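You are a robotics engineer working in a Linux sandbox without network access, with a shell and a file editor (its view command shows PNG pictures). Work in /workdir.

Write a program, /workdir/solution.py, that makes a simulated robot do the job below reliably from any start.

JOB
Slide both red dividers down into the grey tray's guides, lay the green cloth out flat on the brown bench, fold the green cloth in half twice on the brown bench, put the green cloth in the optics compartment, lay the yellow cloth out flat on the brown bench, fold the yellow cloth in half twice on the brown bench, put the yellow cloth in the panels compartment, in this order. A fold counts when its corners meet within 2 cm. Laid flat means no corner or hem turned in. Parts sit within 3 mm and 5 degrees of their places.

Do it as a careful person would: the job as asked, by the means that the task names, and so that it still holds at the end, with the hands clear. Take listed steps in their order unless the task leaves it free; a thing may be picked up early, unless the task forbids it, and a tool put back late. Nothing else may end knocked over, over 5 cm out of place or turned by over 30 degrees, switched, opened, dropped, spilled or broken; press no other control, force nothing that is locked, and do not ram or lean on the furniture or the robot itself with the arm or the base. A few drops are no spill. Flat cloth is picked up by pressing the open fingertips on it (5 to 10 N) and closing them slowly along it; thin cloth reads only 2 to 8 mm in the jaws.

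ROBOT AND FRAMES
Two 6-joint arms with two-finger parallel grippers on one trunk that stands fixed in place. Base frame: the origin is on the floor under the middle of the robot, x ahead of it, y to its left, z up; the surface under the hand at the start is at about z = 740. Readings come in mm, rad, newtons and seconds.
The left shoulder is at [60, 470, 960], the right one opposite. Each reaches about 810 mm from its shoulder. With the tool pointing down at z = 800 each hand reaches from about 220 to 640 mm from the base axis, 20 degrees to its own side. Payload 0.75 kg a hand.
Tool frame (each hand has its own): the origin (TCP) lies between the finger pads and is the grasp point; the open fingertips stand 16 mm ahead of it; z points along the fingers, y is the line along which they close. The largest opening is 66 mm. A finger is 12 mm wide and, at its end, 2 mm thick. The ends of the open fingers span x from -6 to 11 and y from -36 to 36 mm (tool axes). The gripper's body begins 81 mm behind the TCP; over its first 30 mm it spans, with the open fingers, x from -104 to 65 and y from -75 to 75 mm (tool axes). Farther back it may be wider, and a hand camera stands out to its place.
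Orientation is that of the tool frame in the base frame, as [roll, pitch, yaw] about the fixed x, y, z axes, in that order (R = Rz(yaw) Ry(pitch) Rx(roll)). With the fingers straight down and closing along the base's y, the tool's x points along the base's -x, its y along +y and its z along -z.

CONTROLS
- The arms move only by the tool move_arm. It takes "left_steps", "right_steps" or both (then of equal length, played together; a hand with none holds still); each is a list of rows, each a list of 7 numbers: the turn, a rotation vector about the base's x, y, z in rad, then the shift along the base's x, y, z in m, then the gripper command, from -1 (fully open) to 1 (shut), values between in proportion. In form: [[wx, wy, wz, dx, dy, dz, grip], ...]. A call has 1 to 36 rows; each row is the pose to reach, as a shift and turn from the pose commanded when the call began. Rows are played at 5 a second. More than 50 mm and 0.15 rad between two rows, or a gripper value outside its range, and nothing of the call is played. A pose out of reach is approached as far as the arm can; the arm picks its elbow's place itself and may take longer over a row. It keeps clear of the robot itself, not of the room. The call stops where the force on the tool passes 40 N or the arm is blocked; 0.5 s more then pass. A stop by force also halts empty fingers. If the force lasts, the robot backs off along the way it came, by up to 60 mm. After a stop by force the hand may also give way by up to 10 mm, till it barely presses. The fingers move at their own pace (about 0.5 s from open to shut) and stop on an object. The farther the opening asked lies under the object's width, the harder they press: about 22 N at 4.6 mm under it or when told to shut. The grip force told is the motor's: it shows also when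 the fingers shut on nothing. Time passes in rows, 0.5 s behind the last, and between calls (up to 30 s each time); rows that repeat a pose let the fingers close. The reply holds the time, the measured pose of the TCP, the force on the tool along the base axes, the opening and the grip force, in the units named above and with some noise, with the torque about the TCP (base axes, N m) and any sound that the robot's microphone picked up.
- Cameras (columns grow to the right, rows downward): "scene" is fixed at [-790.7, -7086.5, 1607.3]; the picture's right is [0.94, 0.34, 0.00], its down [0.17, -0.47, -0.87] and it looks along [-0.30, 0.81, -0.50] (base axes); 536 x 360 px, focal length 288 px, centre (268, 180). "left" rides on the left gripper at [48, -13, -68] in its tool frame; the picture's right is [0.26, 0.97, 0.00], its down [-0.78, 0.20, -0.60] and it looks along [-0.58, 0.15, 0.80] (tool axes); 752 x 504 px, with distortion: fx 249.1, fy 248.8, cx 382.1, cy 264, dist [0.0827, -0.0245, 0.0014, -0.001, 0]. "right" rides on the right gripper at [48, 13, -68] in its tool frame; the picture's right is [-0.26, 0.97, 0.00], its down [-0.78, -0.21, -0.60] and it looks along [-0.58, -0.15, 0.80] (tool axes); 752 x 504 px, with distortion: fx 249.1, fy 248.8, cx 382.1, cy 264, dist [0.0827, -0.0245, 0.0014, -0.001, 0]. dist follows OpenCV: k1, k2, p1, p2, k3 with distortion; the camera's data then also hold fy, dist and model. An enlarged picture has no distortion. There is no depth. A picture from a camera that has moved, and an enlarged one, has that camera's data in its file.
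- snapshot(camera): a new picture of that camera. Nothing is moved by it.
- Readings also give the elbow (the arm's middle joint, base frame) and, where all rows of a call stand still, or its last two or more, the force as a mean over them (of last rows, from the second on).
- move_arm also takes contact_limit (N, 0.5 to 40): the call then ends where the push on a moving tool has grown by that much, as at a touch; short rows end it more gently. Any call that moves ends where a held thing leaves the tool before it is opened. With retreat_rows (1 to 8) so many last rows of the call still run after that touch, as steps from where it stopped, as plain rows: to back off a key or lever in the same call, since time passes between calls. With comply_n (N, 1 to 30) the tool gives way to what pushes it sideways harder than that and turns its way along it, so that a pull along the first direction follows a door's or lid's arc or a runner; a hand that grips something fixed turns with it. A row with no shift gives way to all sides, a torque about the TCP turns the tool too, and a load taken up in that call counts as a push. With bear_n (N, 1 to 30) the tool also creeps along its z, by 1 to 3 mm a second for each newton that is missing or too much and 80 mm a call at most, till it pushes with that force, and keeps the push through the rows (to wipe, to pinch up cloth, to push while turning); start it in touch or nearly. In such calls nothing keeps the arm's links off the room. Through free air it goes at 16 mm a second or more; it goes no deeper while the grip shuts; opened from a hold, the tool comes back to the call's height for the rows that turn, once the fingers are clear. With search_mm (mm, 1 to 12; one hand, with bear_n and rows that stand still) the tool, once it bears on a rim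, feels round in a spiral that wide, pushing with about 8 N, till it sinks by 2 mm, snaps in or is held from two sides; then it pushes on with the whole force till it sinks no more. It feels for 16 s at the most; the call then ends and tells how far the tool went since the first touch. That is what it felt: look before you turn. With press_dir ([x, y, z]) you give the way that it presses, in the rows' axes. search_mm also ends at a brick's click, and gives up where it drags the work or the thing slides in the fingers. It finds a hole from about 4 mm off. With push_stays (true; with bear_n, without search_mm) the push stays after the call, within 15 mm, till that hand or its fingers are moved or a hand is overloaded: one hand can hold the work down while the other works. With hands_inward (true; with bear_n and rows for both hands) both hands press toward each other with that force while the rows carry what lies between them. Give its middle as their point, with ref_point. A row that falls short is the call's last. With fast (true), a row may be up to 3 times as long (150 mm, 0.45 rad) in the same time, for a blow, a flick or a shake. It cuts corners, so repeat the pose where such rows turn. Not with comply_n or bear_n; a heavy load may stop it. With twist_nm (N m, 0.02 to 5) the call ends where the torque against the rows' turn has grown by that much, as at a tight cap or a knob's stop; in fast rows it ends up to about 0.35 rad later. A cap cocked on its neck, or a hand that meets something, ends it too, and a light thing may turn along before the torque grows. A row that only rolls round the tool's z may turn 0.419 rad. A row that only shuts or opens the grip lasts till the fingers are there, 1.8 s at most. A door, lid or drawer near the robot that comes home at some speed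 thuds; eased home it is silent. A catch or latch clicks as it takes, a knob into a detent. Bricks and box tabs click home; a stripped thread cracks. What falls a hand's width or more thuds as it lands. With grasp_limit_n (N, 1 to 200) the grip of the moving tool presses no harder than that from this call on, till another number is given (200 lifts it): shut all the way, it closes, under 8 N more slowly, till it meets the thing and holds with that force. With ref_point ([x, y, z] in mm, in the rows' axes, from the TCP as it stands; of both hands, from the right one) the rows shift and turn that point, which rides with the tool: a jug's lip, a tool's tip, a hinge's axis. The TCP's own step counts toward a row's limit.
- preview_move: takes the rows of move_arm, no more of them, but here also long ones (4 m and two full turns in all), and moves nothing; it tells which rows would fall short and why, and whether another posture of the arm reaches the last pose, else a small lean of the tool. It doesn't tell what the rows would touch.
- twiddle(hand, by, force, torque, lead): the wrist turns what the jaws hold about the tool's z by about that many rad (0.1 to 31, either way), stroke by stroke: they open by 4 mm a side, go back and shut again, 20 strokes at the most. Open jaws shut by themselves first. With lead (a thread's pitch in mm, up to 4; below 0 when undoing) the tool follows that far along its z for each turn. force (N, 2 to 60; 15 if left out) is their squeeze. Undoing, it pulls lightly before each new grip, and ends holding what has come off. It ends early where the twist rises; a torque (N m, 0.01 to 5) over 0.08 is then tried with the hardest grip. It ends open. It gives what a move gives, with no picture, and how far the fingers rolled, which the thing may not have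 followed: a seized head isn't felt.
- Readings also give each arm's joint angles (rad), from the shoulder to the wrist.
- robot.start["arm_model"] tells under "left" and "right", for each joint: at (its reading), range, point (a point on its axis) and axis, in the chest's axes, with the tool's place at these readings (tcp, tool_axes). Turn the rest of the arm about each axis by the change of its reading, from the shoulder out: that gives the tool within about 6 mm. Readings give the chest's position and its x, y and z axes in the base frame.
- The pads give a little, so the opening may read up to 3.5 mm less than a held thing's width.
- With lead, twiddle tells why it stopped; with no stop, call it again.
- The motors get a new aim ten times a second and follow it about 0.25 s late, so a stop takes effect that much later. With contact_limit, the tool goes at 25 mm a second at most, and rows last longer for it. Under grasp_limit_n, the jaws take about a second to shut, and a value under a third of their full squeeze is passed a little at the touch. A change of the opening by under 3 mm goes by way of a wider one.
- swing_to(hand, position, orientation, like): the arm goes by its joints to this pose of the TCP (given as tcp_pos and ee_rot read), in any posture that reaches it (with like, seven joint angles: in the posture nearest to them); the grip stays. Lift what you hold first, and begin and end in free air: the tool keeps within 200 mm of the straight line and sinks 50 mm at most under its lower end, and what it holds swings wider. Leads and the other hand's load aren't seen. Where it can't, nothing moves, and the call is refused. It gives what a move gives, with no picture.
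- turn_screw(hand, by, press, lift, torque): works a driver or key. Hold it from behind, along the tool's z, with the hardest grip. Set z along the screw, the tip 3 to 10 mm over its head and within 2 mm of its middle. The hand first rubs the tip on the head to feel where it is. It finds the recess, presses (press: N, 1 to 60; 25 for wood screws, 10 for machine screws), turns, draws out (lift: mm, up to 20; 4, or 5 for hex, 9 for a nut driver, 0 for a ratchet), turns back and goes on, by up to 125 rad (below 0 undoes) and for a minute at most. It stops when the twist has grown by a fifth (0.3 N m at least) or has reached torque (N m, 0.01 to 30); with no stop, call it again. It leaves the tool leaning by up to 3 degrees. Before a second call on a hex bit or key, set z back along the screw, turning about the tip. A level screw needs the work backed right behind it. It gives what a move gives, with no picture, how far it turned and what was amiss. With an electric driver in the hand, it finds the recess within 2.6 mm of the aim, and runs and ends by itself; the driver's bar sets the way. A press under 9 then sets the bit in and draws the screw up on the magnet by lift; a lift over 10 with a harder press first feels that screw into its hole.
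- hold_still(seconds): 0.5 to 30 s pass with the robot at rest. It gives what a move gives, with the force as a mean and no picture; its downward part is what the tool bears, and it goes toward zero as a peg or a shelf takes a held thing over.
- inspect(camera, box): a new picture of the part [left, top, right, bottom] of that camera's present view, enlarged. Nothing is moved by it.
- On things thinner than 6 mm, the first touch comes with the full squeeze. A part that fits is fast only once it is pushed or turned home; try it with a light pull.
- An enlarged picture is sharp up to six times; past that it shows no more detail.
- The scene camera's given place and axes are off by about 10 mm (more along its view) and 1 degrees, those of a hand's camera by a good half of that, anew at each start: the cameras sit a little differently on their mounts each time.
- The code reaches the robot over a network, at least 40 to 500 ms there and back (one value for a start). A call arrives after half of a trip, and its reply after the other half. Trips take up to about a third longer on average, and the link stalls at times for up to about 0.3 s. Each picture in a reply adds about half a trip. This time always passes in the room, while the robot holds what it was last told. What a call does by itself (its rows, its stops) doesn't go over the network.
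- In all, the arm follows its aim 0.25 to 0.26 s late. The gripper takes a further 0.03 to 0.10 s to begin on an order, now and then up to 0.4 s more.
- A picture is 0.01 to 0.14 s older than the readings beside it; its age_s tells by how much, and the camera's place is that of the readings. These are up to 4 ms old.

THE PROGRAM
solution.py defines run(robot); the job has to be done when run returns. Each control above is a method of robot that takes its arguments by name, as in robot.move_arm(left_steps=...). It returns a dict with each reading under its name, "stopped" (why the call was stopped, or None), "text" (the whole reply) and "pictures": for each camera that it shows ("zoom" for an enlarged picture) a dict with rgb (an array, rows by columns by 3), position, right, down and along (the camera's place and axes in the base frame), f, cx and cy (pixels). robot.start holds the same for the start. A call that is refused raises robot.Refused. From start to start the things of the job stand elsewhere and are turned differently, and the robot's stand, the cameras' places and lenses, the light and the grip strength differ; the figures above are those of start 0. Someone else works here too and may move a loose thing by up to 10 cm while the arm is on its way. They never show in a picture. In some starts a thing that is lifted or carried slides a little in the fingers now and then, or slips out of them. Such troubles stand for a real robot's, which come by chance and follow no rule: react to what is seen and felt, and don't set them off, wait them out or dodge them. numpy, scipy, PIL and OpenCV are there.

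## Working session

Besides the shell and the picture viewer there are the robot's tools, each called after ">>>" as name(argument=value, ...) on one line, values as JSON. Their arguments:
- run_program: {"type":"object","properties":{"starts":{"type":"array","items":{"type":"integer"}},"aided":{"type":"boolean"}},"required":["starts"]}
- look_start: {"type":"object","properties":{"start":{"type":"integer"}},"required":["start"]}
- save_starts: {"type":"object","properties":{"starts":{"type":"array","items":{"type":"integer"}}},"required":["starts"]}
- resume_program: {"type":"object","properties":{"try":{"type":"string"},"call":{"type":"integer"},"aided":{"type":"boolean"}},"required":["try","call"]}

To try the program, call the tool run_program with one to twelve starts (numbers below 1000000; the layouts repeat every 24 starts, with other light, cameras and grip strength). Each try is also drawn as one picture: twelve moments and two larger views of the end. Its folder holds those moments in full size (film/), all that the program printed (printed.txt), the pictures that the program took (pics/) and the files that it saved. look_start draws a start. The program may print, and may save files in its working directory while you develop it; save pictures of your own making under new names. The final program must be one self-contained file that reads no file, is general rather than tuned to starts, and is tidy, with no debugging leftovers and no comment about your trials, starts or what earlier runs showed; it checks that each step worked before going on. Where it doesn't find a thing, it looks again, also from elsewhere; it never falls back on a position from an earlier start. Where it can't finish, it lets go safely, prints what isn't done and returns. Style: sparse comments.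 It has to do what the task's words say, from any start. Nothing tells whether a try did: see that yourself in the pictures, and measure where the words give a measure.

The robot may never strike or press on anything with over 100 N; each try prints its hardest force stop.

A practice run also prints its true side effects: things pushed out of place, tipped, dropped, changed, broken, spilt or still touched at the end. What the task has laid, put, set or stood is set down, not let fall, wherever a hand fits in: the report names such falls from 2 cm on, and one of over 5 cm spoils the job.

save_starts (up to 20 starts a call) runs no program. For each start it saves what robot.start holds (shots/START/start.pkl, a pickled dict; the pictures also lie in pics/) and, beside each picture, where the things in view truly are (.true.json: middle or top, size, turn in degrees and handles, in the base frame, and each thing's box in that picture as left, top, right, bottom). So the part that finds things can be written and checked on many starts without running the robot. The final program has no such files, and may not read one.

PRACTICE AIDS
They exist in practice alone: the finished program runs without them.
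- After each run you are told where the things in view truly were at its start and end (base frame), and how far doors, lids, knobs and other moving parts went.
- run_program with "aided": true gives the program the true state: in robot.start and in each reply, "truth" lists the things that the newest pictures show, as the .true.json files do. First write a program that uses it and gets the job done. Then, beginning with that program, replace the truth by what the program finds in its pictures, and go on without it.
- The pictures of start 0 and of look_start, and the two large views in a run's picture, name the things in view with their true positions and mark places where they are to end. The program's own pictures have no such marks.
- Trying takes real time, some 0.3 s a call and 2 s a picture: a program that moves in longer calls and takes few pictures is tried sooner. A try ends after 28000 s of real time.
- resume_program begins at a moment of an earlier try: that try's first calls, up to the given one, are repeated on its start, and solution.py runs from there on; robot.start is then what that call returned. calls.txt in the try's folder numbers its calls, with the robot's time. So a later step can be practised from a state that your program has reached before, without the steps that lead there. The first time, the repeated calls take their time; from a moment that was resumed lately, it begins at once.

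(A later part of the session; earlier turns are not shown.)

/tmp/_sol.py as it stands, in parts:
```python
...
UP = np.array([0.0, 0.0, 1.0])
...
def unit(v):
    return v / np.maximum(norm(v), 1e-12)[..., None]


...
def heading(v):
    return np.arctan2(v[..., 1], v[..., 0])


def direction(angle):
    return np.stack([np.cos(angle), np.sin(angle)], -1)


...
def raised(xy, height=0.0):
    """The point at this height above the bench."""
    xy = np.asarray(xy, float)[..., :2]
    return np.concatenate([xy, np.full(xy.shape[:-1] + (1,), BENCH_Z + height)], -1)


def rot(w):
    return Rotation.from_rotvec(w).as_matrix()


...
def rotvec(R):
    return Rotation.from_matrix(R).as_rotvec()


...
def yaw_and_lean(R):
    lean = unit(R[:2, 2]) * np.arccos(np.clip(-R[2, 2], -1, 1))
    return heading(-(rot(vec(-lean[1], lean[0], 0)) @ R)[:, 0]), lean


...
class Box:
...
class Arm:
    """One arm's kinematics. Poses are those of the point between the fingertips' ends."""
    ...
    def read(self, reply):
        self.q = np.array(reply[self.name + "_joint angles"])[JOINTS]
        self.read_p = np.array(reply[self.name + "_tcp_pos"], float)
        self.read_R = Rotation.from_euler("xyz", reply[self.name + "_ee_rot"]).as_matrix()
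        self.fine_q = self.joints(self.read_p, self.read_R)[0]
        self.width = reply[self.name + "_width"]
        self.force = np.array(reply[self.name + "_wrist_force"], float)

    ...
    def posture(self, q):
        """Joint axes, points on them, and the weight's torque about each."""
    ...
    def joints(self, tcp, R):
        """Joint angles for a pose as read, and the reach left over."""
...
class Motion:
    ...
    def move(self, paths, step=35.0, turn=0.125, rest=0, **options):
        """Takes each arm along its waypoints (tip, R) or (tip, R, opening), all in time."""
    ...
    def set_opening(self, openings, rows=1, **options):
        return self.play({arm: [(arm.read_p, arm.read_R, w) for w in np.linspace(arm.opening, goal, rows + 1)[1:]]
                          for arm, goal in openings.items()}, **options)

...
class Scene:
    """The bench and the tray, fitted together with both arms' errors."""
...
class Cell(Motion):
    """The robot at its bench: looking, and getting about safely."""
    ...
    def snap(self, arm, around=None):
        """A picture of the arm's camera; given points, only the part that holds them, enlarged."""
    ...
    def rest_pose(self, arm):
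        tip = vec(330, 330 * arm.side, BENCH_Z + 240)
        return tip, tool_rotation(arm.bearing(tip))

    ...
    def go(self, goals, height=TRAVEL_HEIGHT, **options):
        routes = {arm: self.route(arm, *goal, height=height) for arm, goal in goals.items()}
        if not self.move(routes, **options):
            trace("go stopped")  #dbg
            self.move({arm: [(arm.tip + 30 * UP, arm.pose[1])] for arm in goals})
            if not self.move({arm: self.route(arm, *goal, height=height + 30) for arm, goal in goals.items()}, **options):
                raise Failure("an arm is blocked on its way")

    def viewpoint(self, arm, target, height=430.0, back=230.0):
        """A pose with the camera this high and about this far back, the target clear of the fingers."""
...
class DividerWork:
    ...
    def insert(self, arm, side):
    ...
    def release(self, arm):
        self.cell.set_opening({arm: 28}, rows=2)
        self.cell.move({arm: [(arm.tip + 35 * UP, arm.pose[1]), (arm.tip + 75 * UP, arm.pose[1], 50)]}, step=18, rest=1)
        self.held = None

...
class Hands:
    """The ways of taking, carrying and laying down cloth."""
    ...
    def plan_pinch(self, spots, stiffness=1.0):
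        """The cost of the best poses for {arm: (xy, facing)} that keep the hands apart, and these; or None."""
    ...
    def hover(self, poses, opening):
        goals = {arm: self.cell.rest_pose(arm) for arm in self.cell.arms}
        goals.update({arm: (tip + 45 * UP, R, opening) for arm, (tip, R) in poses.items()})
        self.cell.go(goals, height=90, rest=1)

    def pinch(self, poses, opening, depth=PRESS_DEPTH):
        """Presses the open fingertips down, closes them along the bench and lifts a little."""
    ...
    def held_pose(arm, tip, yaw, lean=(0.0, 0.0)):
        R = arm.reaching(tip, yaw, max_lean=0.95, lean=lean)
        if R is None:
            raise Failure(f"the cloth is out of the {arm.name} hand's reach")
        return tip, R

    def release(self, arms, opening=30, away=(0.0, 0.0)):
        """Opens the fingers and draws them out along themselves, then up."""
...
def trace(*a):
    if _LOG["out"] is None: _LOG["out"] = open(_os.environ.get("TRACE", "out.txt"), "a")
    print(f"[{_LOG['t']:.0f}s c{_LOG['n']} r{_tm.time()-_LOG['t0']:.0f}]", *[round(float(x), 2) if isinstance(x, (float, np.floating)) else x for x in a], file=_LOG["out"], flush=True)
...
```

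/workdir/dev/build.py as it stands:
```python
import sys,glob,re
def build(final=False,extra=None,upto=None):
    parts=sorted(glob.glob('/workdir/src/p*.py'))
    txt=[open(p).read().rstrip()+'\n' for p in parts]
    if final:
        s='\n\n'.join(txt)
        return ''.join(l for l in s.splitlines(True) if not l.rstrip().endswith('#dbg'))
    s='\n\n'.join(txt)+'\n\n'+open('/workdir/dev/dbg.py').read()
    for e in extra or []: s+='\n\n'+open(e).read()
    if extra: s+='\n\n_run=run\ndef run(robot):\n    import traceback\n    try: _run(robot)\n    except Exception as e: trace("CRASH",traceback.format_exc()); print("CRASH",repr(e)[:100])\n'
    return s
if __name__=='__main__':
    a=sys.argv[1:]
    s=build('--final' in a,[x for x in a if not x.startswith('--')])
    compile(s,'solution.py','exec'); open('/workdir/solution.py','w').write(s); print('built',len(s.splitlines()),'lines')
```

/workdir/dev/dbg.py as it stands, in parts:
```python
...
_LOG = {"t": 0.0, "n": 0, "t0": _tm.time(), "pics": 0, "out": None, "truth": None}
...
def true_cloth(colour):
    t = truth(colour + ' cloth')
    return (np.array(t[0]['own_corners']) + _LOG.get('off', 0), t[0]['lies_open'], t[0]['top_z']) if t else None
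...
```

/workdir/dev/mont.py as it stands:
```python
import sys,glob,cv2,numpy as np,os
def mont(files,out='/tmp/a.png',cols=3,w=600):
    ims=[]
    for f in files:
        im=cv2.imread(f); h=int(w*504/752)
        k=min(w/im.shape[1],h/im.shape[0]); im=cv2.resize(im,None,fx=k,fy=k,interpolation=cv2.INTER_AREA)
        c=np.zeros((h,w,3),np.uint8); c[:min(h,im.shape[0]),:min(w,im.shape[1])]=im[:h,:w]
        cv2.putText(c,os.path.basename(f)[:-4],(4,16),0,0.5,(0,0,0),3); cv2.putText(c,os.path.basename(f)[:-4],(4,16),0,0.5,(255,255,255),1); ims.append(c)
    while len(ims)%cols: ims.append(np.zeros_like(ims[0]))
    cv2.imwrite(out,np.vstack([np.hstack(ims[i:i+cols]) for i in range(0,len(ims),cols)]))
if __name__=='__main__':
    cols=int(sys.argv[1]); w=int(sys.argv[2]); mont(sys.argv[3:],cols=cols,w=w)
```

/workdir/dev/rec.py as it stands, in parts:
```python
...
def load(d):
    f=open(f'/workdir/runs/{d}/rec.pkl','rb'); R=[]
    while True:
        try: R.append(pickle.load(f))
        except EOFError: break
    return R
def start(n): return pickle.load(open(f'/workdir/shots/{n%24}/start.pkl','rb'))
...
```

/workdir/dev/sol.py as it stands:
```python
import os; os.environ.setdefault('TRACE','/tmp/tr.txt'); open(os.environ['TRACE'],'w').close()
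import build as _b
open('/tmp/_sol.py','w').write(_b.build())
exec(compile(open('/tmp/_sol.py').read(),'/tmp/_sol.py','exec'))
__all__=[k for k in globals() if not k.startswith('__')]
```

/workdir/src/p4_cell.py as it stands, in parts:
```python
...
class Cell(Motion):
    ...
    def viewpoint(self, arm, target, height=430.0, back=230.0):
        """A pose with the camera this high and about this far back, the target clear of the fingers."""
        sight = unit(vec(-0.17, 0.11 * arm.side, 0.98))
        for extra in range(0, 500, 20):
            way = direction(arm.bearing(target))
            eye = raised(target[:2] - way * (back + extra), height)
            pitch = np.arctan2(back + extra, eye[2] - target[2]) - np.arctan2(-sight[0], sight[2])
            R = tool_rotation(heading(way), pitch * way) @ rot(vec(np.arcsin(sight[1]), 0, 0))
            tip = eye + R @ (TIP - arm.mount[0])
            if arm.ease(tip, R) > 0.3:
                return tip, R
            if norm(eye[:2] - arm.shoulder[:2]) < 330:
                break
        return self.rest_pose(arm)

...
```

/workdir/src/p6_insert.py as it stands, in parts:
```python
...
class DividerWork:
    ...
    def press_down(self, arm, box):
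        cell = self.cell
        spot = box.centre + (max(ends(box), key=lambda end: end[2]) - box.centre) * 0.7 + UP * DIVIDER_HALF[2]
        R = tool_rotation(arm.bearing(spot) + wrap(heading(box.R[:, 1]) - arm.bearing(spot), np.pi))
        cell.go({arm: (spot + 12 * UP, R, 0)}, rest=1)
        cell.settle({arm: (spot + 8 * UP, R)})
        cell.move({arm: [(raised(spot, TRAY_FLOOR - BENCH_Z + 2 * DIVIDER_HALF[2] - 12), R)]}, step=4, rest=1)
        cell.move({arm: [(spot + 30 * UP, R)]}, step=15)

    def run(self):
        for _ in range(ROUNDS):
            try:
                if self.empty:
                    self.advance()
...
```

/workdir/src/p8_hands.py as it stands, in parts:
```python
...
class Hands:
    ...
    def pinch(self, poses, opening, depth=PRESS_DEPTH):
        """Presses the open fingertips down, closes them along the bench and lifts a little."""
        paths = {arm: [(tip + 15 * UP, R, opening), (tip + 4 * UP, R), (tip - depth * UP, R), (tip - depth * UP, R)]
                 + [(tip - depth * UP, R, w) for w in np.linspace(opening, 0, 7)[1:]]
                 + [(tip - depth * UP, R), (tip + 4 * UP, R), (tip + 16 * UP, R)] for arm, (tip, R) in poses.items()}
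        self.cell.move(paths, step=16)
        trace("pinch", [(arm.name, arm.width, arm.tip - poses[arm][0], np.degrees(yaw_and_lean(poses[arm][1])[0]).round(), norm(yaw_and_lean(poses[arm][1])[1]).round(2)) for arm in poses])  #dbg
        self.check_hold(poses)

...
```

View /tmp/a.png

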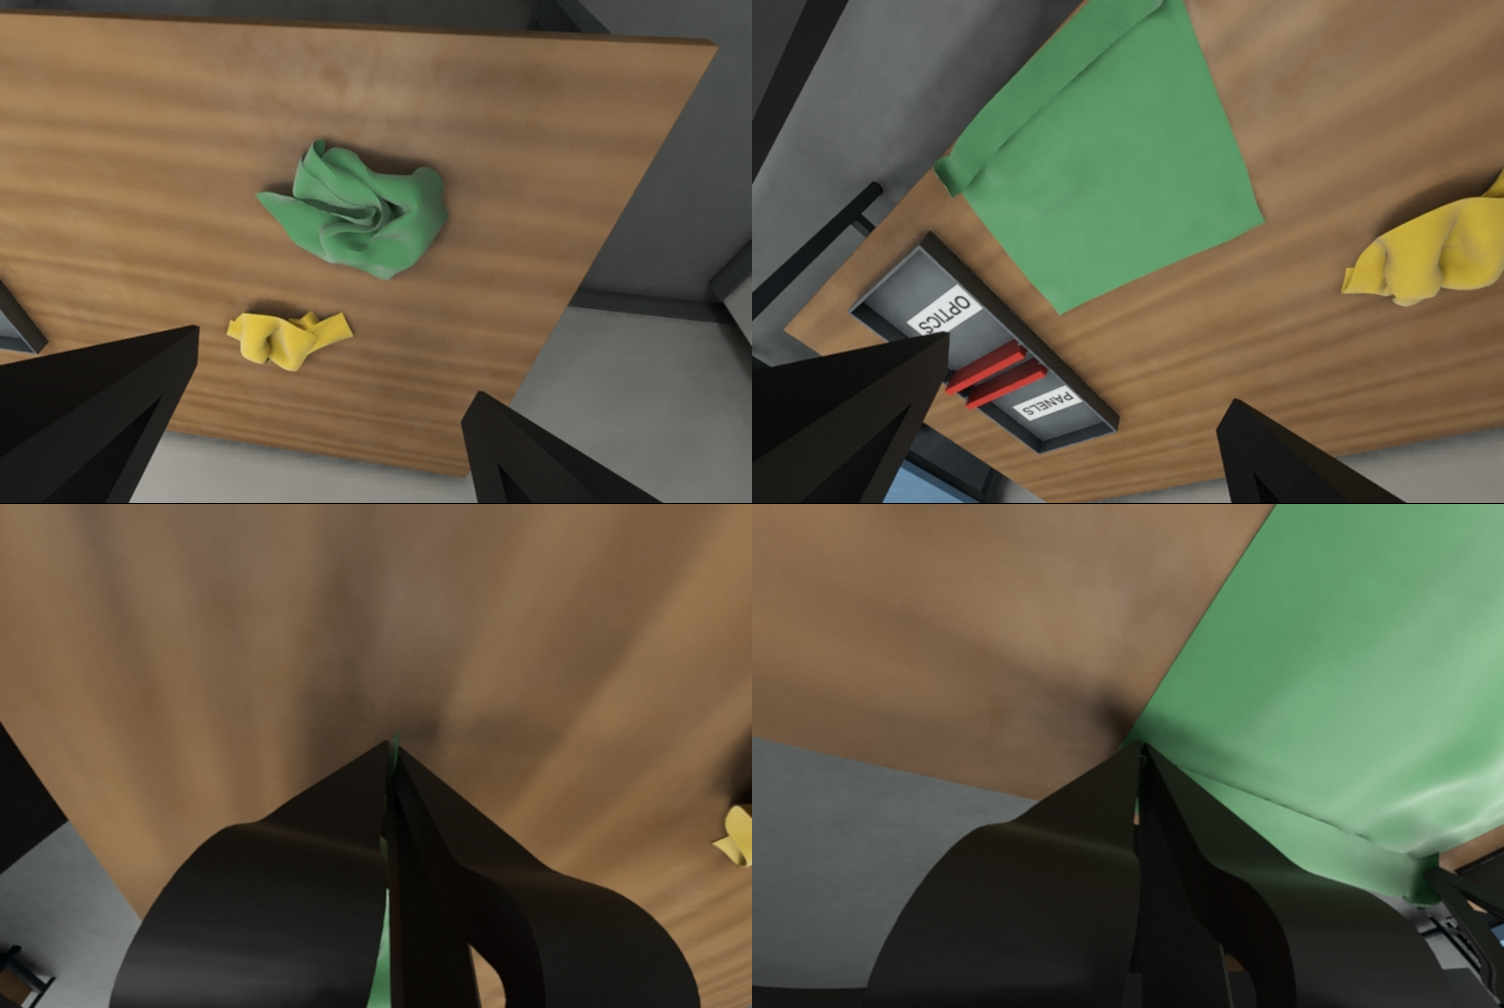

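```bash
cd /workdir; cat >> dev/dbg.py <<'E'
class _Proxy:
    def __init__(s, robot, start): s.r, s.start = robot, start
    def __getattr__(s, k): return getattr(s.r, k)
def resumed(robot, base):
    st = int(base.split('start')[-1])
    c = Cell(_Proxy(robot, _pk.load(open(f'/workdir/shots/{st}/start.pkl', 'rb'))))
    arms, boxes, _LOG['off'] = _pk.load(open(f'/workdir/runs/{base}/state.pkl', 'rb'))
    _LOG['aided'] = True
    for a in c.arms:
        a.errors, a.mount, a.told_mount = arms[a.name]; a.read(robot.start); a.aimed = a.fine_q
        a.opening = 0 if a.width < 14 else a.width
    c.scene = Scene.__new__(Scene); c.scene.bench, c.scene.tray = [Box(*b) for b in boxes]
    _pk.dump((arms, boxes, _LOG['off']), open('state.pkl', 'wb'))
    return c
def next_job():
    L = open('/workdir/dev/queue.txt').read().splitlines()
    open('/workdir/dev/queue.txt', 'w').write('\n'.join(L[1:]))
    return L[0]
def result(*a):
    print(_os.path.basename(_os.getcwd()), *a, file=open('/workdir/dev/results.txt', 'a'), flush=True)
E
cat > dev/x6.py <<'E'
def ordered(c,colour,arm=None):
    c.snap(arm or c.left); t=true_cloth(colour)
    if t is None: c.snap(c.right); t=true_cloth(colour)
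    return t
def I(a): return np.rint(a).astype(int).tolist()
def run(robot):
    job=next_job(); P=dict(base='018_start0',inside=22,aside=12,slant=0,opening=28,depth=6,height=8,lean=0,turn=0,over=0,ro=30,away=0,peak=0.8,rows=6); P.update(eval('dict('+job+')'))
    c=resumed(robot,P['base']); h=Hands(c)
    t=ordered(c,'green')[0]; m=t.mean(0); order=np.argsort(heading(t-m)%(2*np.pi)); q=t[order,:2]
    way,along=unit(q[1]+q[2]-q[0]-q[3]),unit(q[3]-q[0])
    def spot(cn,al): return cn+P['aside']*al+P['inside']*way, heading(np.cos(P['slant'])*al+np.sin(P['slant'])*way)
    poses=h.plan_pinch({c.left:spot(q[0],along),c.right:spot(q[3],-along)},3)[1]
    h.hover(poses,P['opening'])
    try: h.pinch(poses,P['opening'],P['depth'])
    except Failure: result(job,'MISS',[a.width for a in c.arms],c.stopped); return
    t1=ordered(c,'green')[0][order]
    paths={}
    for arm,(tip,R) in poses.items():
        half=(m[:2]-tip[:2])@way+P['over']/2; yaw,lean=yaw_and_lean(R); k=P['peak']/0.8
        arc=[(0.25,0.24*half),(0.6,0.55*half*k),(1,0.8*half*k),(1.4,0.55*half*k),(1.75,0.24*half),(2,P['height'])]
        paths[arm]=[h.held_pose(arm,raised(tip[:2]+way*far*half,hh),yaw+far/2*arm.side*P['turn'],lean-way*P['lean']*far/2) for far,hh in arc]
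    c.move(paths,step=14,rest=1)
    t2=ordered(c,'green')[0][order]; ends=np.array([a.tip for a in c.arms]); w=[a.width for a in c.arms]
    h.release(c.arms,P['ro'],way*P['away'])
    tgt=raised(m[:2]+way*65); c.go({c.left:(*c.viewpoint(c.left,tgt,300,200),66),c.right:(*c.rest_pose(c.right),66)},rest=1)
    v=c.snap(c.left,raised(tgt[:2]+170*direction(np.arange(8)*np.pi/4))); tt=true_cloth('green'); t3=tt[0][order]
    cv2.imwrite('last.jpg',v.rgb[...,::-1])
    result(job,'| w',w,'pinch shift near',I(t1[1:3,:2]-q[1:3]),'held-hand',I(t2[[0,3]]-ends),'near shift',I(t3[1:3,:2]-q[1:3]),'top-hand',I(t3[[0,3]]-raised(ends)),'top-low',I(t3[[0,3]]-t3[1:3]),tt[1],tt[2]-740)
E
python3 dev/build.py dev/x6.py; rm -f dev/results.txt; cat > dev/queue.txt <<'E'
inside=22,opening=28
inside=27,opening=40
inside=18,opening=22,depth=10
E
```

```text
built 1904 lines
```

>>> resume_program(try="018_start0", call=102, aided=true)

```text
start 0: the program ran to its end; ended at 207 s after 10 calls; force stops 0; side effects: none; picture: runs/019_start0/film.png
truly, at the start (base frame, mm): divider middle [439.0, 32.0, 762.0], turned -54.0 degrees; divider middle [332.0, -16.0, 762.0], turned 86.0 degrees; green cloth middle [424.0, 390.0, 760.0], its own corners [[414.0, 370.0, 741.0], [377.0, 331.0, 744.0], [416.0, 279.0, 756.0], [491.0, 452.0, 741.0]], 30% lying open; brown bench top [635.0, 50.0, 740.0], turned -90.0 degrees; yellow cloth middle [626.0, 289.0, 758.0], its own corners [[574.0, 374.0, 743.0], [599.0, 297.0, 741.0], [616.0, 204.0, 741.0], [611.0, 346.0, 760.0]], 22% lying open; panels compartment top [639.0, -260.0, 744.0], turned -90.0 degrees; cloth tray middle [527.0, -260.0, 757.0], turned -90.0 degrees
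truly, at the end (base frame, mm): divider middle [506.0, -260.0, 766.0], turned -90.0 degrees; divider middle [548.0, -259.0, 766.0], turned 90.0 degrees; green cloth middle [380.0, -14.0, 747.0], its own corners [[321.0, -113.0, 751.0], [504.0, -23.0, 750.0], [330.0, 152.0, 741.0], [283.0, -110.0, 741.0]], 57% lying open; brown bench top [635.0, 50.0, 740.0], turned -90.0 degrees; optics compartment top [415.0, -260.0, 744.0], turned -90.0 degrees; yellow cloth middle [626.0, 289.0, 758.0], its own corners [[574.0, 374.0, 743.0], [599.0, 297.0, 741.0], [616.0, 204.0, 741.0], [611.0, 346.0, 760.0]], 22% lying open; panels compartment top [639.0, -260.0, 744.0], turned -90.0 degrees; cloth tray middle [527.0, -260.0, 757.0], turned -90.0 degrees
```

```bash
cd /workdir; cat dev/results.txt; cat runs/019_start0/out.txt; ls runs/019_start0/pics; python3 dev/mont.py 2 700 runs/019_start0/pics/*left.png runs/019_start0/last.jpg
```

```text
019_start0 inside=22,opening=28 | w [0.0, 1.9] pinch shift near [[5, 3], [5, -11]] held-hand [[159, -159, 5], [1, -12, -4]] near shift [[24, 6], [-18, -4]] top-hand [[162, -158, 10], [12, -15, 11]] top-low [[174, -175, 9], [38, -3, 10]] 0.57 35.0
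[194s c3 r169] STOP stopped in row 10 (right hand): the held thing left the tool; the commanded pose is now the measured one
[194s c3 r169] pinch [('left', 8.5, array([ 6.29, -5.94,  4.61]), np.float64(-89.0), np.float64(0.3)), ('right', 12.9, array([4.89, 4.9 , 4.84]), np.float64(91.0), np.float64(0.45))]
130_left.json
130_left.png
134_left.json
134_left.png
136_left.json
136_left.png
141_zoom.json
141_zoom.png
```

View /tmp/a.png

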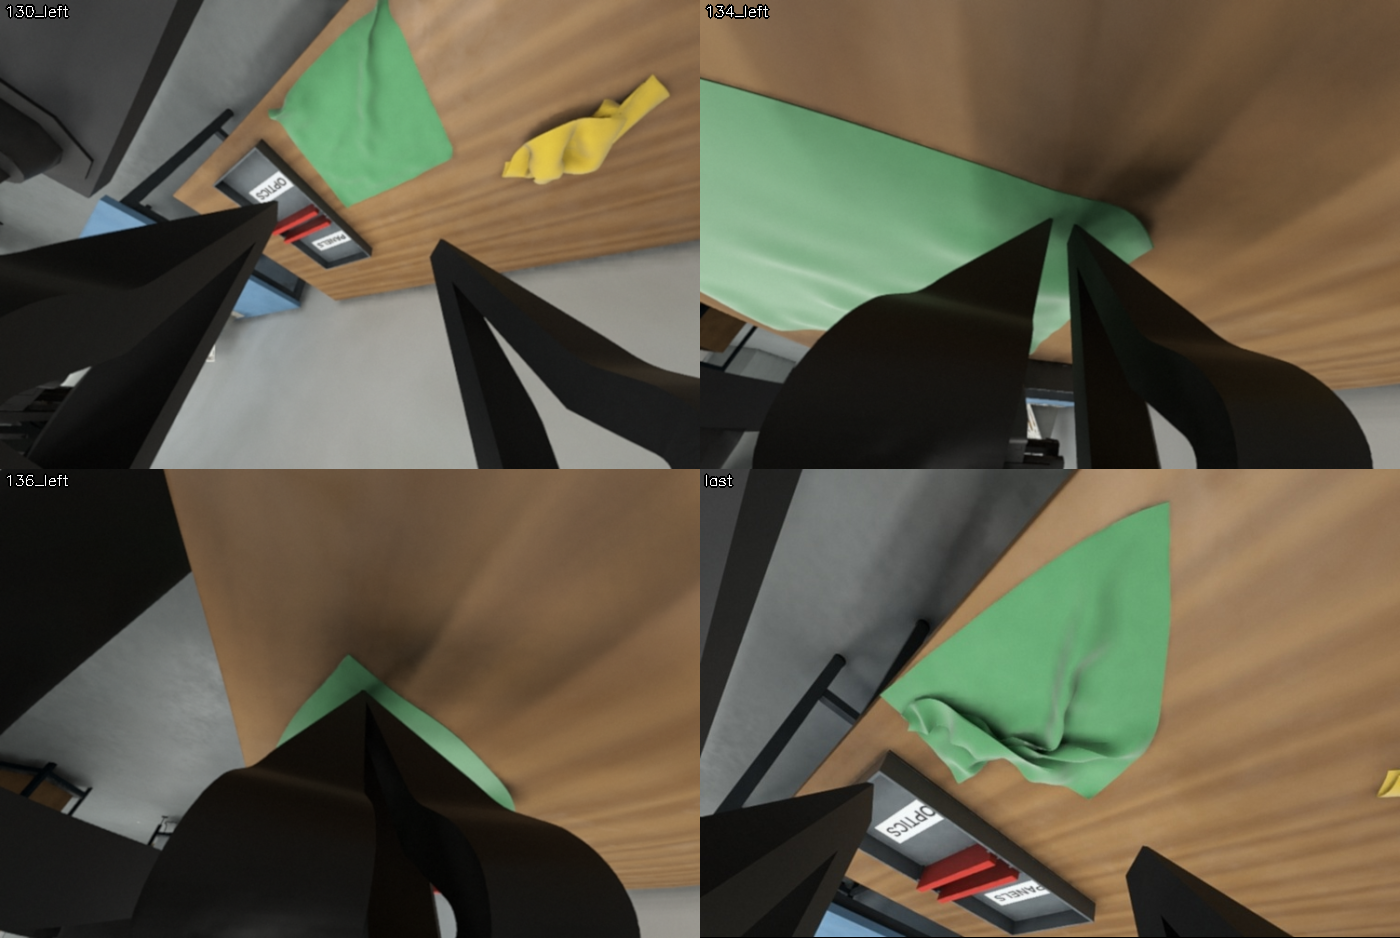

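```bash
cd /workdir; python3 - <<'E'
s=open('src/p8_hands.py').read()
a=s.index('        paths = {arm: [(tip + 15 * UP, R, opening)'); b=s.index('        trace("pinch"')
s=s[:a]+'''        cell = self.cell
        cell.move({arm: [(tip + 15 * UP, R, opening), (tip + 4 * UP, R), (tip - depth * UP, R)]
                   for arm, (tip, R) in poses.items()}, step=16, rest=1)
        trace("pressed", [((arm.tip - poses[arm][0]).round(1).tolist(), arm.force.tolist()) for arm in poses])  #dbg
        if _LOG.get("bear"): cell.set_opening({arm: opening for arm in poses}, rows=5, bear_n=_LOG["bear"], press_dir=[0, 0, -1])  #dbg
        if _LOG.get("bear"): cell.set_opening({arm: 0 for arm in poses}, rows=_LOG.get("rows", 5), bear_n=_LOG["bear"], press_dir=[0, 0, -1])  #dbg
        for _ in range(3):
            if cell.set_opening({arm: 0 for arm in poses}, rows=1 if _LOG.get("bear") else _LOG.get("rows", 5)):
                break
        trace("closed", [((arm.tip - poses[arm][0]).round(1).tolist(), arm.force.tolist(), arm.width) for arm in poses])  #dbg
        cell.move({arm: [(tip + 12 * UP, R), (tip + 22 * UP, R)] for arm, (tip, R) in poses.items()}, step=12)
'''+s[b:]
open('src/p8_hands.py','w').write(s)
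s=open('dev/x6.py').read()
s=s.replace("c=resumed(robot,P['base']);","c=resumed(robot,P['base']); _LOG['bear']=P.get('bear'); _LOG['rows']=P['rows'];")
open('dev/x6.py','w').write(s)
E
sed -i 's/sight = unit(vec(-0.17, 0.11 \* arm.side, 0.98))/sight = unit(vec(-0.27, 0.11 * arm.side, 0.96))/' src/p4_cell.py
python3 dev/build.py dev/x6.py; cat > dev/queue.txt <<'E'
inside=22,opening=28
inside=27,opening=40
inside=22,opening=28,bear=7
E
```

```text
built 1911 lines
```

>>> resume_program(try="018_start0", call=102, aided=true)

```text
start 0: the program ran to its end; ended at 205 s after 5 calls; force stops 0; side effects: optics cloth is still touched; picture: runs/020_start0/film.png
truly, at the start (base frame, mm): divider middle [439.0, 32.0, 762.0], turned -54.0 degrees; divider middle [332.0, -16.0, 762.0], turned 86.0 degrees; green cloth middle [424.0, 390.0, 760.0], its own corners [[414.0, 370.0, 741.0], [377.0, 331.0, 744.0], [416.0, 279.0, 756.0], [491.0, 452.0, 741.0]], 30% lying open; brown bench top [635.0, 50.0, 740.0], turned -90.0 degrees; yellow cloth middle [626.0, 289.0, 758.0], its own corners [[574.0, 374.0, 743.0], [599.0, 297.0, 741.0], [616.0, 204.0, 741.0], [611.0, 346.0, 760.0]], 22% lying open; panels compartment top [639.0, -260.0, 744.0], turned -90.0 degrees; cloth tray middle [527.0, -260.0, 757.0], turned -90.0 degrees
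truly, at the end (base frame, mm): divider middle [506.0, -260.0, 766.0], turned -90.0 degrees; divider middle [548.0, -259.0, 766.0], turned 90.0 degrees; green cloth middle [440.0, 7.0, 742.0], its own corners [[529.0, -127.0, 745.0], [570.0, 122.0, 751.0], [314.0, 148.0, 745.0], [308.0, -116.0, 742.0]], 93% lying open; brown bench top [635.0, 50.0, 740.0], turned -90.0 degrees; optics compartment top [415.0, -260.0, 744.0], turned -90.0 degrees; yellow cloth middle [626.0, 289.0, 758.0], its own corners [[574.0, 374.0, 743.0], [599.0, 297.0, 741.0], [616.0, 204.0, 741.0], [611.0, 346.0, 760.0]], 22% lying open; panels compartment top [639.0, -260.0, 744.0], turned -90.0 degrees; cloth tray middle [527.0, -260.0, 757.0], turned -90.0 degrees
```

>>> resume_program(try="018_start0", call=102, aided=true)

```text
start 0: the program ran to its end; ended at 214 s after 12 calls; force stops 0; side effects: none; picture: runs/021_start0/film.png
truly, at the start (base frame, mm): divider middle [439.0, 32.0, 762.0], turned -54.0 degrees; divider middle [332.0, -16.0, 762.0], turned 86.0 degrees; green cloth middle [424.0, 390.0, 760.0], its own corners [[414.0, 370.0, 741.0], [377.0, 331.0, 744.0], [416.0, 279.0, 756.0], [491.0, 452.0, 741.0]], 30% lying open; brown bench top [635.0, 50.0, 740.0], turned -90.0 degrees; yellow cloth middle [626.0, 289.0, 758.0], its own corners [[574.0, 374.0, 743.0], [599.0, 297.0, 741.0], [616.0, 204.0, 741.0], [611.0, 346.0, 760.0]], 22% lying open; panels compartment top [639.0, -260.0, 744.0], turned -90.0 degrees; cloth tray middle [527.0, -260.0, 757.0], turned -90.0 degrees
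truly, at the end (base frame, mm): divider middle [506.0, -260.0, 766.0], turned -90.0 degrees; divider middle [548.0, -259.0, 766.0], turned 90.0 degrees; green cloth middle [366.0, 16.0, 744.0], its own corners [[340.0, -112.0, 747.0], [365.0, 138.0, 754.0], [306.0, 143.0, 745.0], [310.0, -116.0, 741.0]], 44% lying open; brown bench top [635.0, 50.0, 740.0], turned -90.0 degrees; optics compartment top [415.0, -260.0, 744.0], turned -90.0 degrees; yellow cloth middle [626.0, 289.0, 758.0], its own corners [[574.0, 374.0, 743.0], [599.0, 297.0, 741.0], [616.0, 204.0, 741.0], [611.0, 346.0, 760.0]], 22% lying open; panels compartment top [639.0, -260.0, 744.0], turned -90.0 degrees; cloth tray middle [527.0, -260.0, 757.0], turned -90.0 degrees
```

>>> resume_program(try="018_start0", call=102, aided=true)

```text
start 0: the program ran to its end; ended at 200 s after 7 calls; force stops 0; side effects: optics cloth is still touched; picture: runs/022_start0/film.png
truly, at the start (base frame, mm): divider middle [439.0, 32.0, 762.0], turned -54.0 degrees; divider middle [332.0, -16.0, 762.0], turned 86.0 degrees; green cloth middle [424.0, 390.0, 760.0], its own corners [[414.0, 370.0, 741.0], [377.0, 331.0, 744.0], [416.0, 279.0, 756.0], [491.0, 452.0, 741.0]], 30% lying open; brown bench top [635.0, 50.0, 740.0], turned -90.0 degrees; yellow cloth middle [626.0, 289.0, 758.0], its own corners [[574.0, 374.0, 743.0], [599.0, 297.0, 741.0], [616.0, 204.0, 741.0], [611.0, 346.0, 760.0]], 22% lying open; panels compartment top [639.0, -260.0, 744.0], turned -90.0 degrees; cloth tray middle [527.0, -260.0, 757.0], turned -90.0 degrees
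truly, at the end (base frame, mm): divider middle [506.0, -260.0, 766.0], turned -90.0 degrees; divider middle [548.0, -259.0, 766.0], turned 90.0 degrees; green cloth middle [440.0, 7.0, 742.0], its own corners [[527.0, -128.0, 743.0], [570.0, 120.0, 751.0], [315.0, 147.0, 744.0], [308.0, -116.0, 742.0]], 92% lying open; brown bench top [635.0, 50.0, 740.0], turned -90.0 degrees; optics compartment top [415.0, -260.0, 744.0], turned -90.0 degrees; yellow cloth middle [626.0, 289.0, 758.0], its own corners [[574.0, 374.0, 743.0], [599.0, 297.0, 741.0], [616.0, 204.0, 741.0], [611.0, 346.0, 760.0]], 22% lying open; panels compartment top [639.0, -260.0, 744.0], turned -90.0 degrees; cloth tray middle [527.0, -260.0, 757.0], turned -90.0 degrees
```

```bash
cd /workdir; tail -n +2 dev/results.txt; cat runs/02[012]_start0/out.txt | sed -e 's/np.float64(\([^)]*\))/\1/g' -e 's/array(//g'; python3 dev/mont.py 3 600 runs/02[012]_start0/last.jpg
```

```text
020_start0 inside=22,opening=28 MISS [0.0, 1.9] None
021_start0 inside=27,opening=40 | w [2.2, 1.9] pinch shift near [[9, 1], [13, -10]] held-hand [[15, 9, -2], [1, -13, -3]] near shift [[0, -3], [9, -10]] top-hand [[15, 4, 14], [26, -14, 7]] top-low [[59, -5, 9], [30, 4, 6]] 0.44 19.0
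022_start0 inside=22,opening=28,bear=7 MISS [0.0, 1.9] None
[192s c3 r5] pressed [([6.2, -4.1, 4.5], [-1.0, 0.6, 7.6]), ([3.6, 3.1, 4.5], [-3.7, -2.7, 8.6])]
[204s c4 r22] closed [([7.5, -5.2, 4.1], [-0.6, 0.7, 9.1], 0.0), ([6.0, 5.6, 4.3], [1.6, -0.7, 7.6], 1.9)]
[205s c5 r24] pinch [('left', 0.0, [-4.75,  2.66,  8.85]), -89.0, 0.3), ('right', 1.9, [-5.82, -2.74,  8.15]), 91.0, 0.45)]
[195s c3 r7] pressed [([4.6, -2.5, 3.1], [-3.7, 2.6, 10.8]), ([5.2, 3.3, 4.0], [-3.0, -3.0, 8.7])]
[199s c4 r13] closed [([7.1, -3.9, 3.0], [0.2, -0.3, 7.6], 1.9), ([5.6, 5.6, 3.6], [0.3, -0.9, 9.4], 1.9)]
[200s c5 r16] pinch [('left', 1.9, [-6.29,  3.09,  6.85]), 91.0, 0.15), ('right', 1.9, [-5.17, -1.23,  9.88]), 91.0, 0.3)]
[192s c3 r5] pressed [([6.2, -4.1, 4.5], [-1.0, 0.6, 7.6]), ([3.6, 3.1, 4.5], [-3.7, -2.7, 8.6])]
[198s c6 r17] closed [([7.8, -5.3, 4.2], [-0.3, 1.5, 8.0], 0.0), ([6.1, 6.8, 4.4], [-0.4, 0.3, 7.6], 1.9)]
[200s c7 r19] pinch [('left', 0.0, [-4.19,  3.43,  6.78]), -89.0, 0.3), ('right', 1.9, [-7.01, -4.18,  6.23]), 91.0, 0.45)]
```

```bash
cd /workdir; cat > dev/t13.py <<'E'
import sys,pickle; sys.path.insert(0,'/workdir/dev')
from sol import *
import sol,rec
np.set_printoptions(precision=2,suppress=True,linewidth=200)
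rows=[]
for d in sys.argv[1:]:
    S=rec.start(int(d.split('start')[1])); R=rec.load(d)
    for name in ('left','right'):
        a=Arm(name,S); cmd=(a.read_p.copy(),a.read_R.copy()); steps=None; prev=None
        for r in R:
            if r[0]=='call': steps=r[1].get(name+'_steps')
            if r[0]=='reply':
                a.read(r[1])
                if steps: s=np.array(steps[-1]); cmd=(cmd[0]+s[3:6]*1000,rot(s[:3])@cmd[1])
                if r[1]['stopped']: cmd=(a.read_p.copy(),a.read_R.copy())
                steps=None
                ax,pt,tq=a.posture(a.fine_q); T=np.array(r[1][name+'_torque'])*1000
                tau=((np.cross(a.read_p-pt,a.force)+T)*ax).sum(1)/1000
                e=(a.fine_q-a.joints(*cmd)[0])*1000
                rows.append(np.r_[tau,e,tq])
X=np.array(rows); print(X.shape)
for j in range(6):
    A=np.c_[X[:,j],X[:,12+j],np.ones(len(X))]; y=X[:,6+j]; w=np.ones(len(X))
    for _ in range(10):
        c=np.linalg.lstsq(A*w[:,None],y*w,rcond=None)[0]; r=y-A@c; w=1/np.sqrt(1+(r/2)**2)
    print(j,'mrad per Nm, sag, const',c,'mad',np.median(np.abs(r)).round(2),'tau std',X[:,j].std().round(2))
E
python3 dev/t13.py 018_start0 018_start2; python3 dev/t13.py 018_start3;  python3 dev/t13.py 018_start1; python3 dev/t13.py 018_start4; python3 dev/t13.py 018_start5
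```

```text
(348, 18)
0 mrad per Nm, sag, const [ 5.4   0.   -3.64] mad 4.48 tau std 0.34
1 mrad per Nm, sag, const [12.79  3.64 -6.04] mad 6.44 tau std 0.66
2 mrad per Nm, sag, const [  5.66 -31.36  43.75] mad 9.86 tau std 0.75
3 mrad per Nm, sag, const [ -3.52 -17.97   7.16] mad 13.04 tau std 0.13
4 mrad per Nm, sag, const [-2.91 22.97  5.36] mad 9.9 tau std 0.47
5 mrad per Nm, sag, const [   39.31 11529.9     -9.4 ] mad 7.72 tau std 0.04
(286, 18)
0 mrad per Nm, sag, const [12.11  0.   -2.77] mad 6.02 tau std 0.43
1 mrad per Nm, sag, const [10.63  7.45 -8.58] mad 13.06 tau std 0.56
2 mrad per Nm, sag, const [  8.1  -46.02  45.32] mad 17.03 tau std 0.81
3 mrad per Nm, sag, const [-21.56  84.61  16.42] mad 14.52 tau std 0.16
4 mrad per Nm, sag, const [-11.31  37.97  11.93] mad 11.16 tau std 0.53
5 mrad per Nm, sag, const [  155.13 18826.02    -6.9 ] mad 13.96 tau std 0.04
(310, 18)
0 mrad per Nm, sag, const [19.34  0.   -3.67] mad 7.8 tau std 0.47
1 mrad per Nm, sag, const [ 13.49   8.86 -12.35] mad 11.77 tau std 0.56
2 mrad per Nm, sag, const [  7.96 -38.48  39.33] mad 12.85 tau std 0.8
3 mrad per Nm, sag, const [ -1.14 112.27  16.19] mad 16.74 tau std 0.17
4 mrad per Nm, sag, const [-0.9  17.65 13.78] mad 12.17 tau std 0.55
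5 mrad per Nm, sag, const [  205.71 60257.3     -3.11] mad 16.14 tau std 0.04
(312, 18)
0 mrad per Nm, sag, const [10.39  0.   -5.64] mad 7.12 tau std 0.37
1 mrad per Nm, sag, const [ 9.19  5.05 -7.67] mad 10.87 tau std 0.56
2 mrad per Nm, sag, const [  3.79 -27.49  32.04] mad 9.1 tau std 0.8
3 mrad per Nm, sag, const [ 0.43 29.73 18.7 ] mad 10.13 tau std 0.14
4 mrad per Nm, sag, const [5.35 4.05 8.11] mad 9.72 tau std 0.53
5 mrad per Nm, sag, const [  147.85 29882.77    -7.15] mad 11.17 tau std 0.03
(196, 18)
0 mrad per Nm, sag, const [10.28  0.   -5.42] mad 5.11 tau std 0.37
1 mrad per Nm, sag, const [ 9.14  5.3  -5.97] mad 8.07 tau std 0.52
2 mrad per Nm, sag, const [  2.61 -30.15  29.89] mad 8.7 tau std 0.74
3 mrad per Nm, sag, const [-4.24 55.05 15.47] mad 9.91 tau std 0.14
4 mrad per Nm, sag, const [-1.72 22.42 13.6 ] mad 8.88 tau std 0.49
5 mrad per Nm, sag, const [   64.18 61117.68   -13.77] mad 13.69 tau std 0.04
```

```bash
cd /workdir; cat > dev/t13.py <<'E'
import sys,pickle; sys.path.insert(0,'/workdir/dev')
from sol import *
import sol,rec
np.set_printoptions(precision=2,suppress=True,linewidth=200)
for d in sys.argv[1:]:
    S=rec.start(int(d.split('start')[1])); R=rec.load(d)
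    for name in ('left','right'):
        a=Arm(name,S); steps=None; prev=None
        for r in R:
            if r[0]=='call': steps=r[1].get(name+'_steps')
            if r[0]=='reply':
                a.read(r[1])
                ax,pt,tq=a.posture(a.fine_q); T=np.array(r[1][name+'_torque'])*1000
                tau=((np.cross(a.read_p-pt,a.force)+T)*ax).sum(1)/1000
                if steps and prev and max(a.force[2],prev[4])>5.5:
                    s=np.array(steps[-1]); cmd=(prev[0]+s[3:6]*1000,rot(s[:3])@prev[1])
                    e=(a.fine_q-a.joints(*cmd)[0])*1000
                    print(d[:3],name[0],'dq err',e.round(0),'dtau',tau-prev[3],'F',a.force,'move',(s[3:6]*1000).round(1),(a.read_p-prev[0]).round(1),'rot err',np.degrees(rotvec(a.read_R@cmd[1].T)).round(1))
                prev=(a.read_p,a.read_R,a.fine_q,tau,a.force[2]); steps=None
E
python3 dev/t13.py 020_start0 021_start0
```

```text
020 l dq err [ -5. -14.   6.   5.  -3.  -3.] dtau [ 0.23 -3.58 -1.69  0.31 -0.02  0.03] F [-1.   0.6  7.6] move [  1.4  -3.5 -50.6] [  4.   -2.4 -44.2] rot err [-0.5 -0.4  0.3]
020 l dq err [ 2.  4. -7. -4. -2.  1.] dtau [-0.18 -1.08 -0.7  -0.09 -0.27 -0.07] F [-0.6  0.7  9.1] move [0. 0. 0.] [ 1.2 -1.2 -0.3] rot err [ 0.  -0.3 -0.1]
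020 l dq err [  4.  37.   6.   3.  -6. -10.] dtau [ 0.13  4.74  1.33 -0.06 -0.61  0.03] F [ 3.4 -2.6 -0.7] move [-3.7  5.  27.3] [-11.5   7.3   4.3] rot err [ 1.1  1.7 -0.6]
020 r dq err [ -9. -17.  14.  10.   3.  -5.] dtau [-0.06 -3.74 -0.78  0.34  0.97  0.05] F [-3.7 -2.7  8.6] move [ -0.4   7.2 -55.3] [  1.1   3.6 -49.1] rot err [ 0.5  0.1 -0.5]
020 r dq err [  3.   6. -11.  -2.  -6.  -3.] dtau [-0.93 -0.6  -1.52 -0.03 -1.21 -0.04] F [ 1.6 -0.7  7.6] move [0. 0. 0.] [ 2.3  2.3 -0.3] rot err [ 0.1 -0.7  0.2]
020 r dq err [  7.  39.  -4.  -3.   8. -10.] dtau [ 0.38  4.29  1.57 -0.37 -0.48 -0.07] F [ 3.6  1.5 -0.8] move [-2.5 -7.2 25.8] [-11.5  -7.3   4.1] rot err [-1.1  1.8  1.2]
021 l dq err [ -3. -14.   5.   0.   1.   8.] dtau [ 0.25 -4.81 -1.58  0.29  0.6  -0.01] F [-3.7  2.6 10.8] move [ -0.2  -1.7 -53.6] [  1.8  -1.  -47. ] rot err [-0.3 -0.3  0.6]
021 l dq err [-1.  4. -8.  3. -5. -7.] dtau [-0.03  0.71 -0.77 -0.11 -1.05 -0.02] F [ 0.2 -0.3  7.6] move [0. 0. 0.] [ 2.4 -1.2  0. ] rot err [-0.4 -0.4 -0.2]
021 l dq err [-2. 39. 12. -1. -2. -2.] dtau [ 0.03  4.46  1.86 -0.06 -0.15  0.02] F [ 1.8 -1.6 -0.7] move [-4.7 -0.8 29.8] [-12.7   6.3   3.4] rot err [ 1.7  2.3 -0. ]
021 r dq err [ -8. -16.  12.   1.  -5.   6.] dtau [-0.39 -3.8  -0.77  0.17  0.99  0.01] F [-3.  -3.   8.7] move [ -0.4   6.6 -56. ] [  2.7   3.1 -50.3] rot err [ 0.2 -0.3 -0.9]
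021 r dq err [ 3.  3. -3. -0. -6. -1.] dtau [-0.17 -1.24 -1.46  0.06 -0.83 -0.03] F [ 0.3 -0.9  9.4] move [0. 0. 0.] [ 0.4  2.2 -0.4] rot err [ 0.1 -0.4  0.1]
021 r dq err [  7.  38.   1.   4.   1. -11.] dtau [ 0.27  5.07  1.72 -0.28 -0.69 -0.04] F [ 3.3  1.9 -0.7] move [-1.4 -6.  28.9] [-10.4  -6.    6.5] rot err [-0.9  1.9  0.9]
```

```bash
cd /workdir; python3 dev/mont.py 2 750 runs/021_start0/pics/*left.png runs/021_start0/last.jpg
```

```text
(no output)
```

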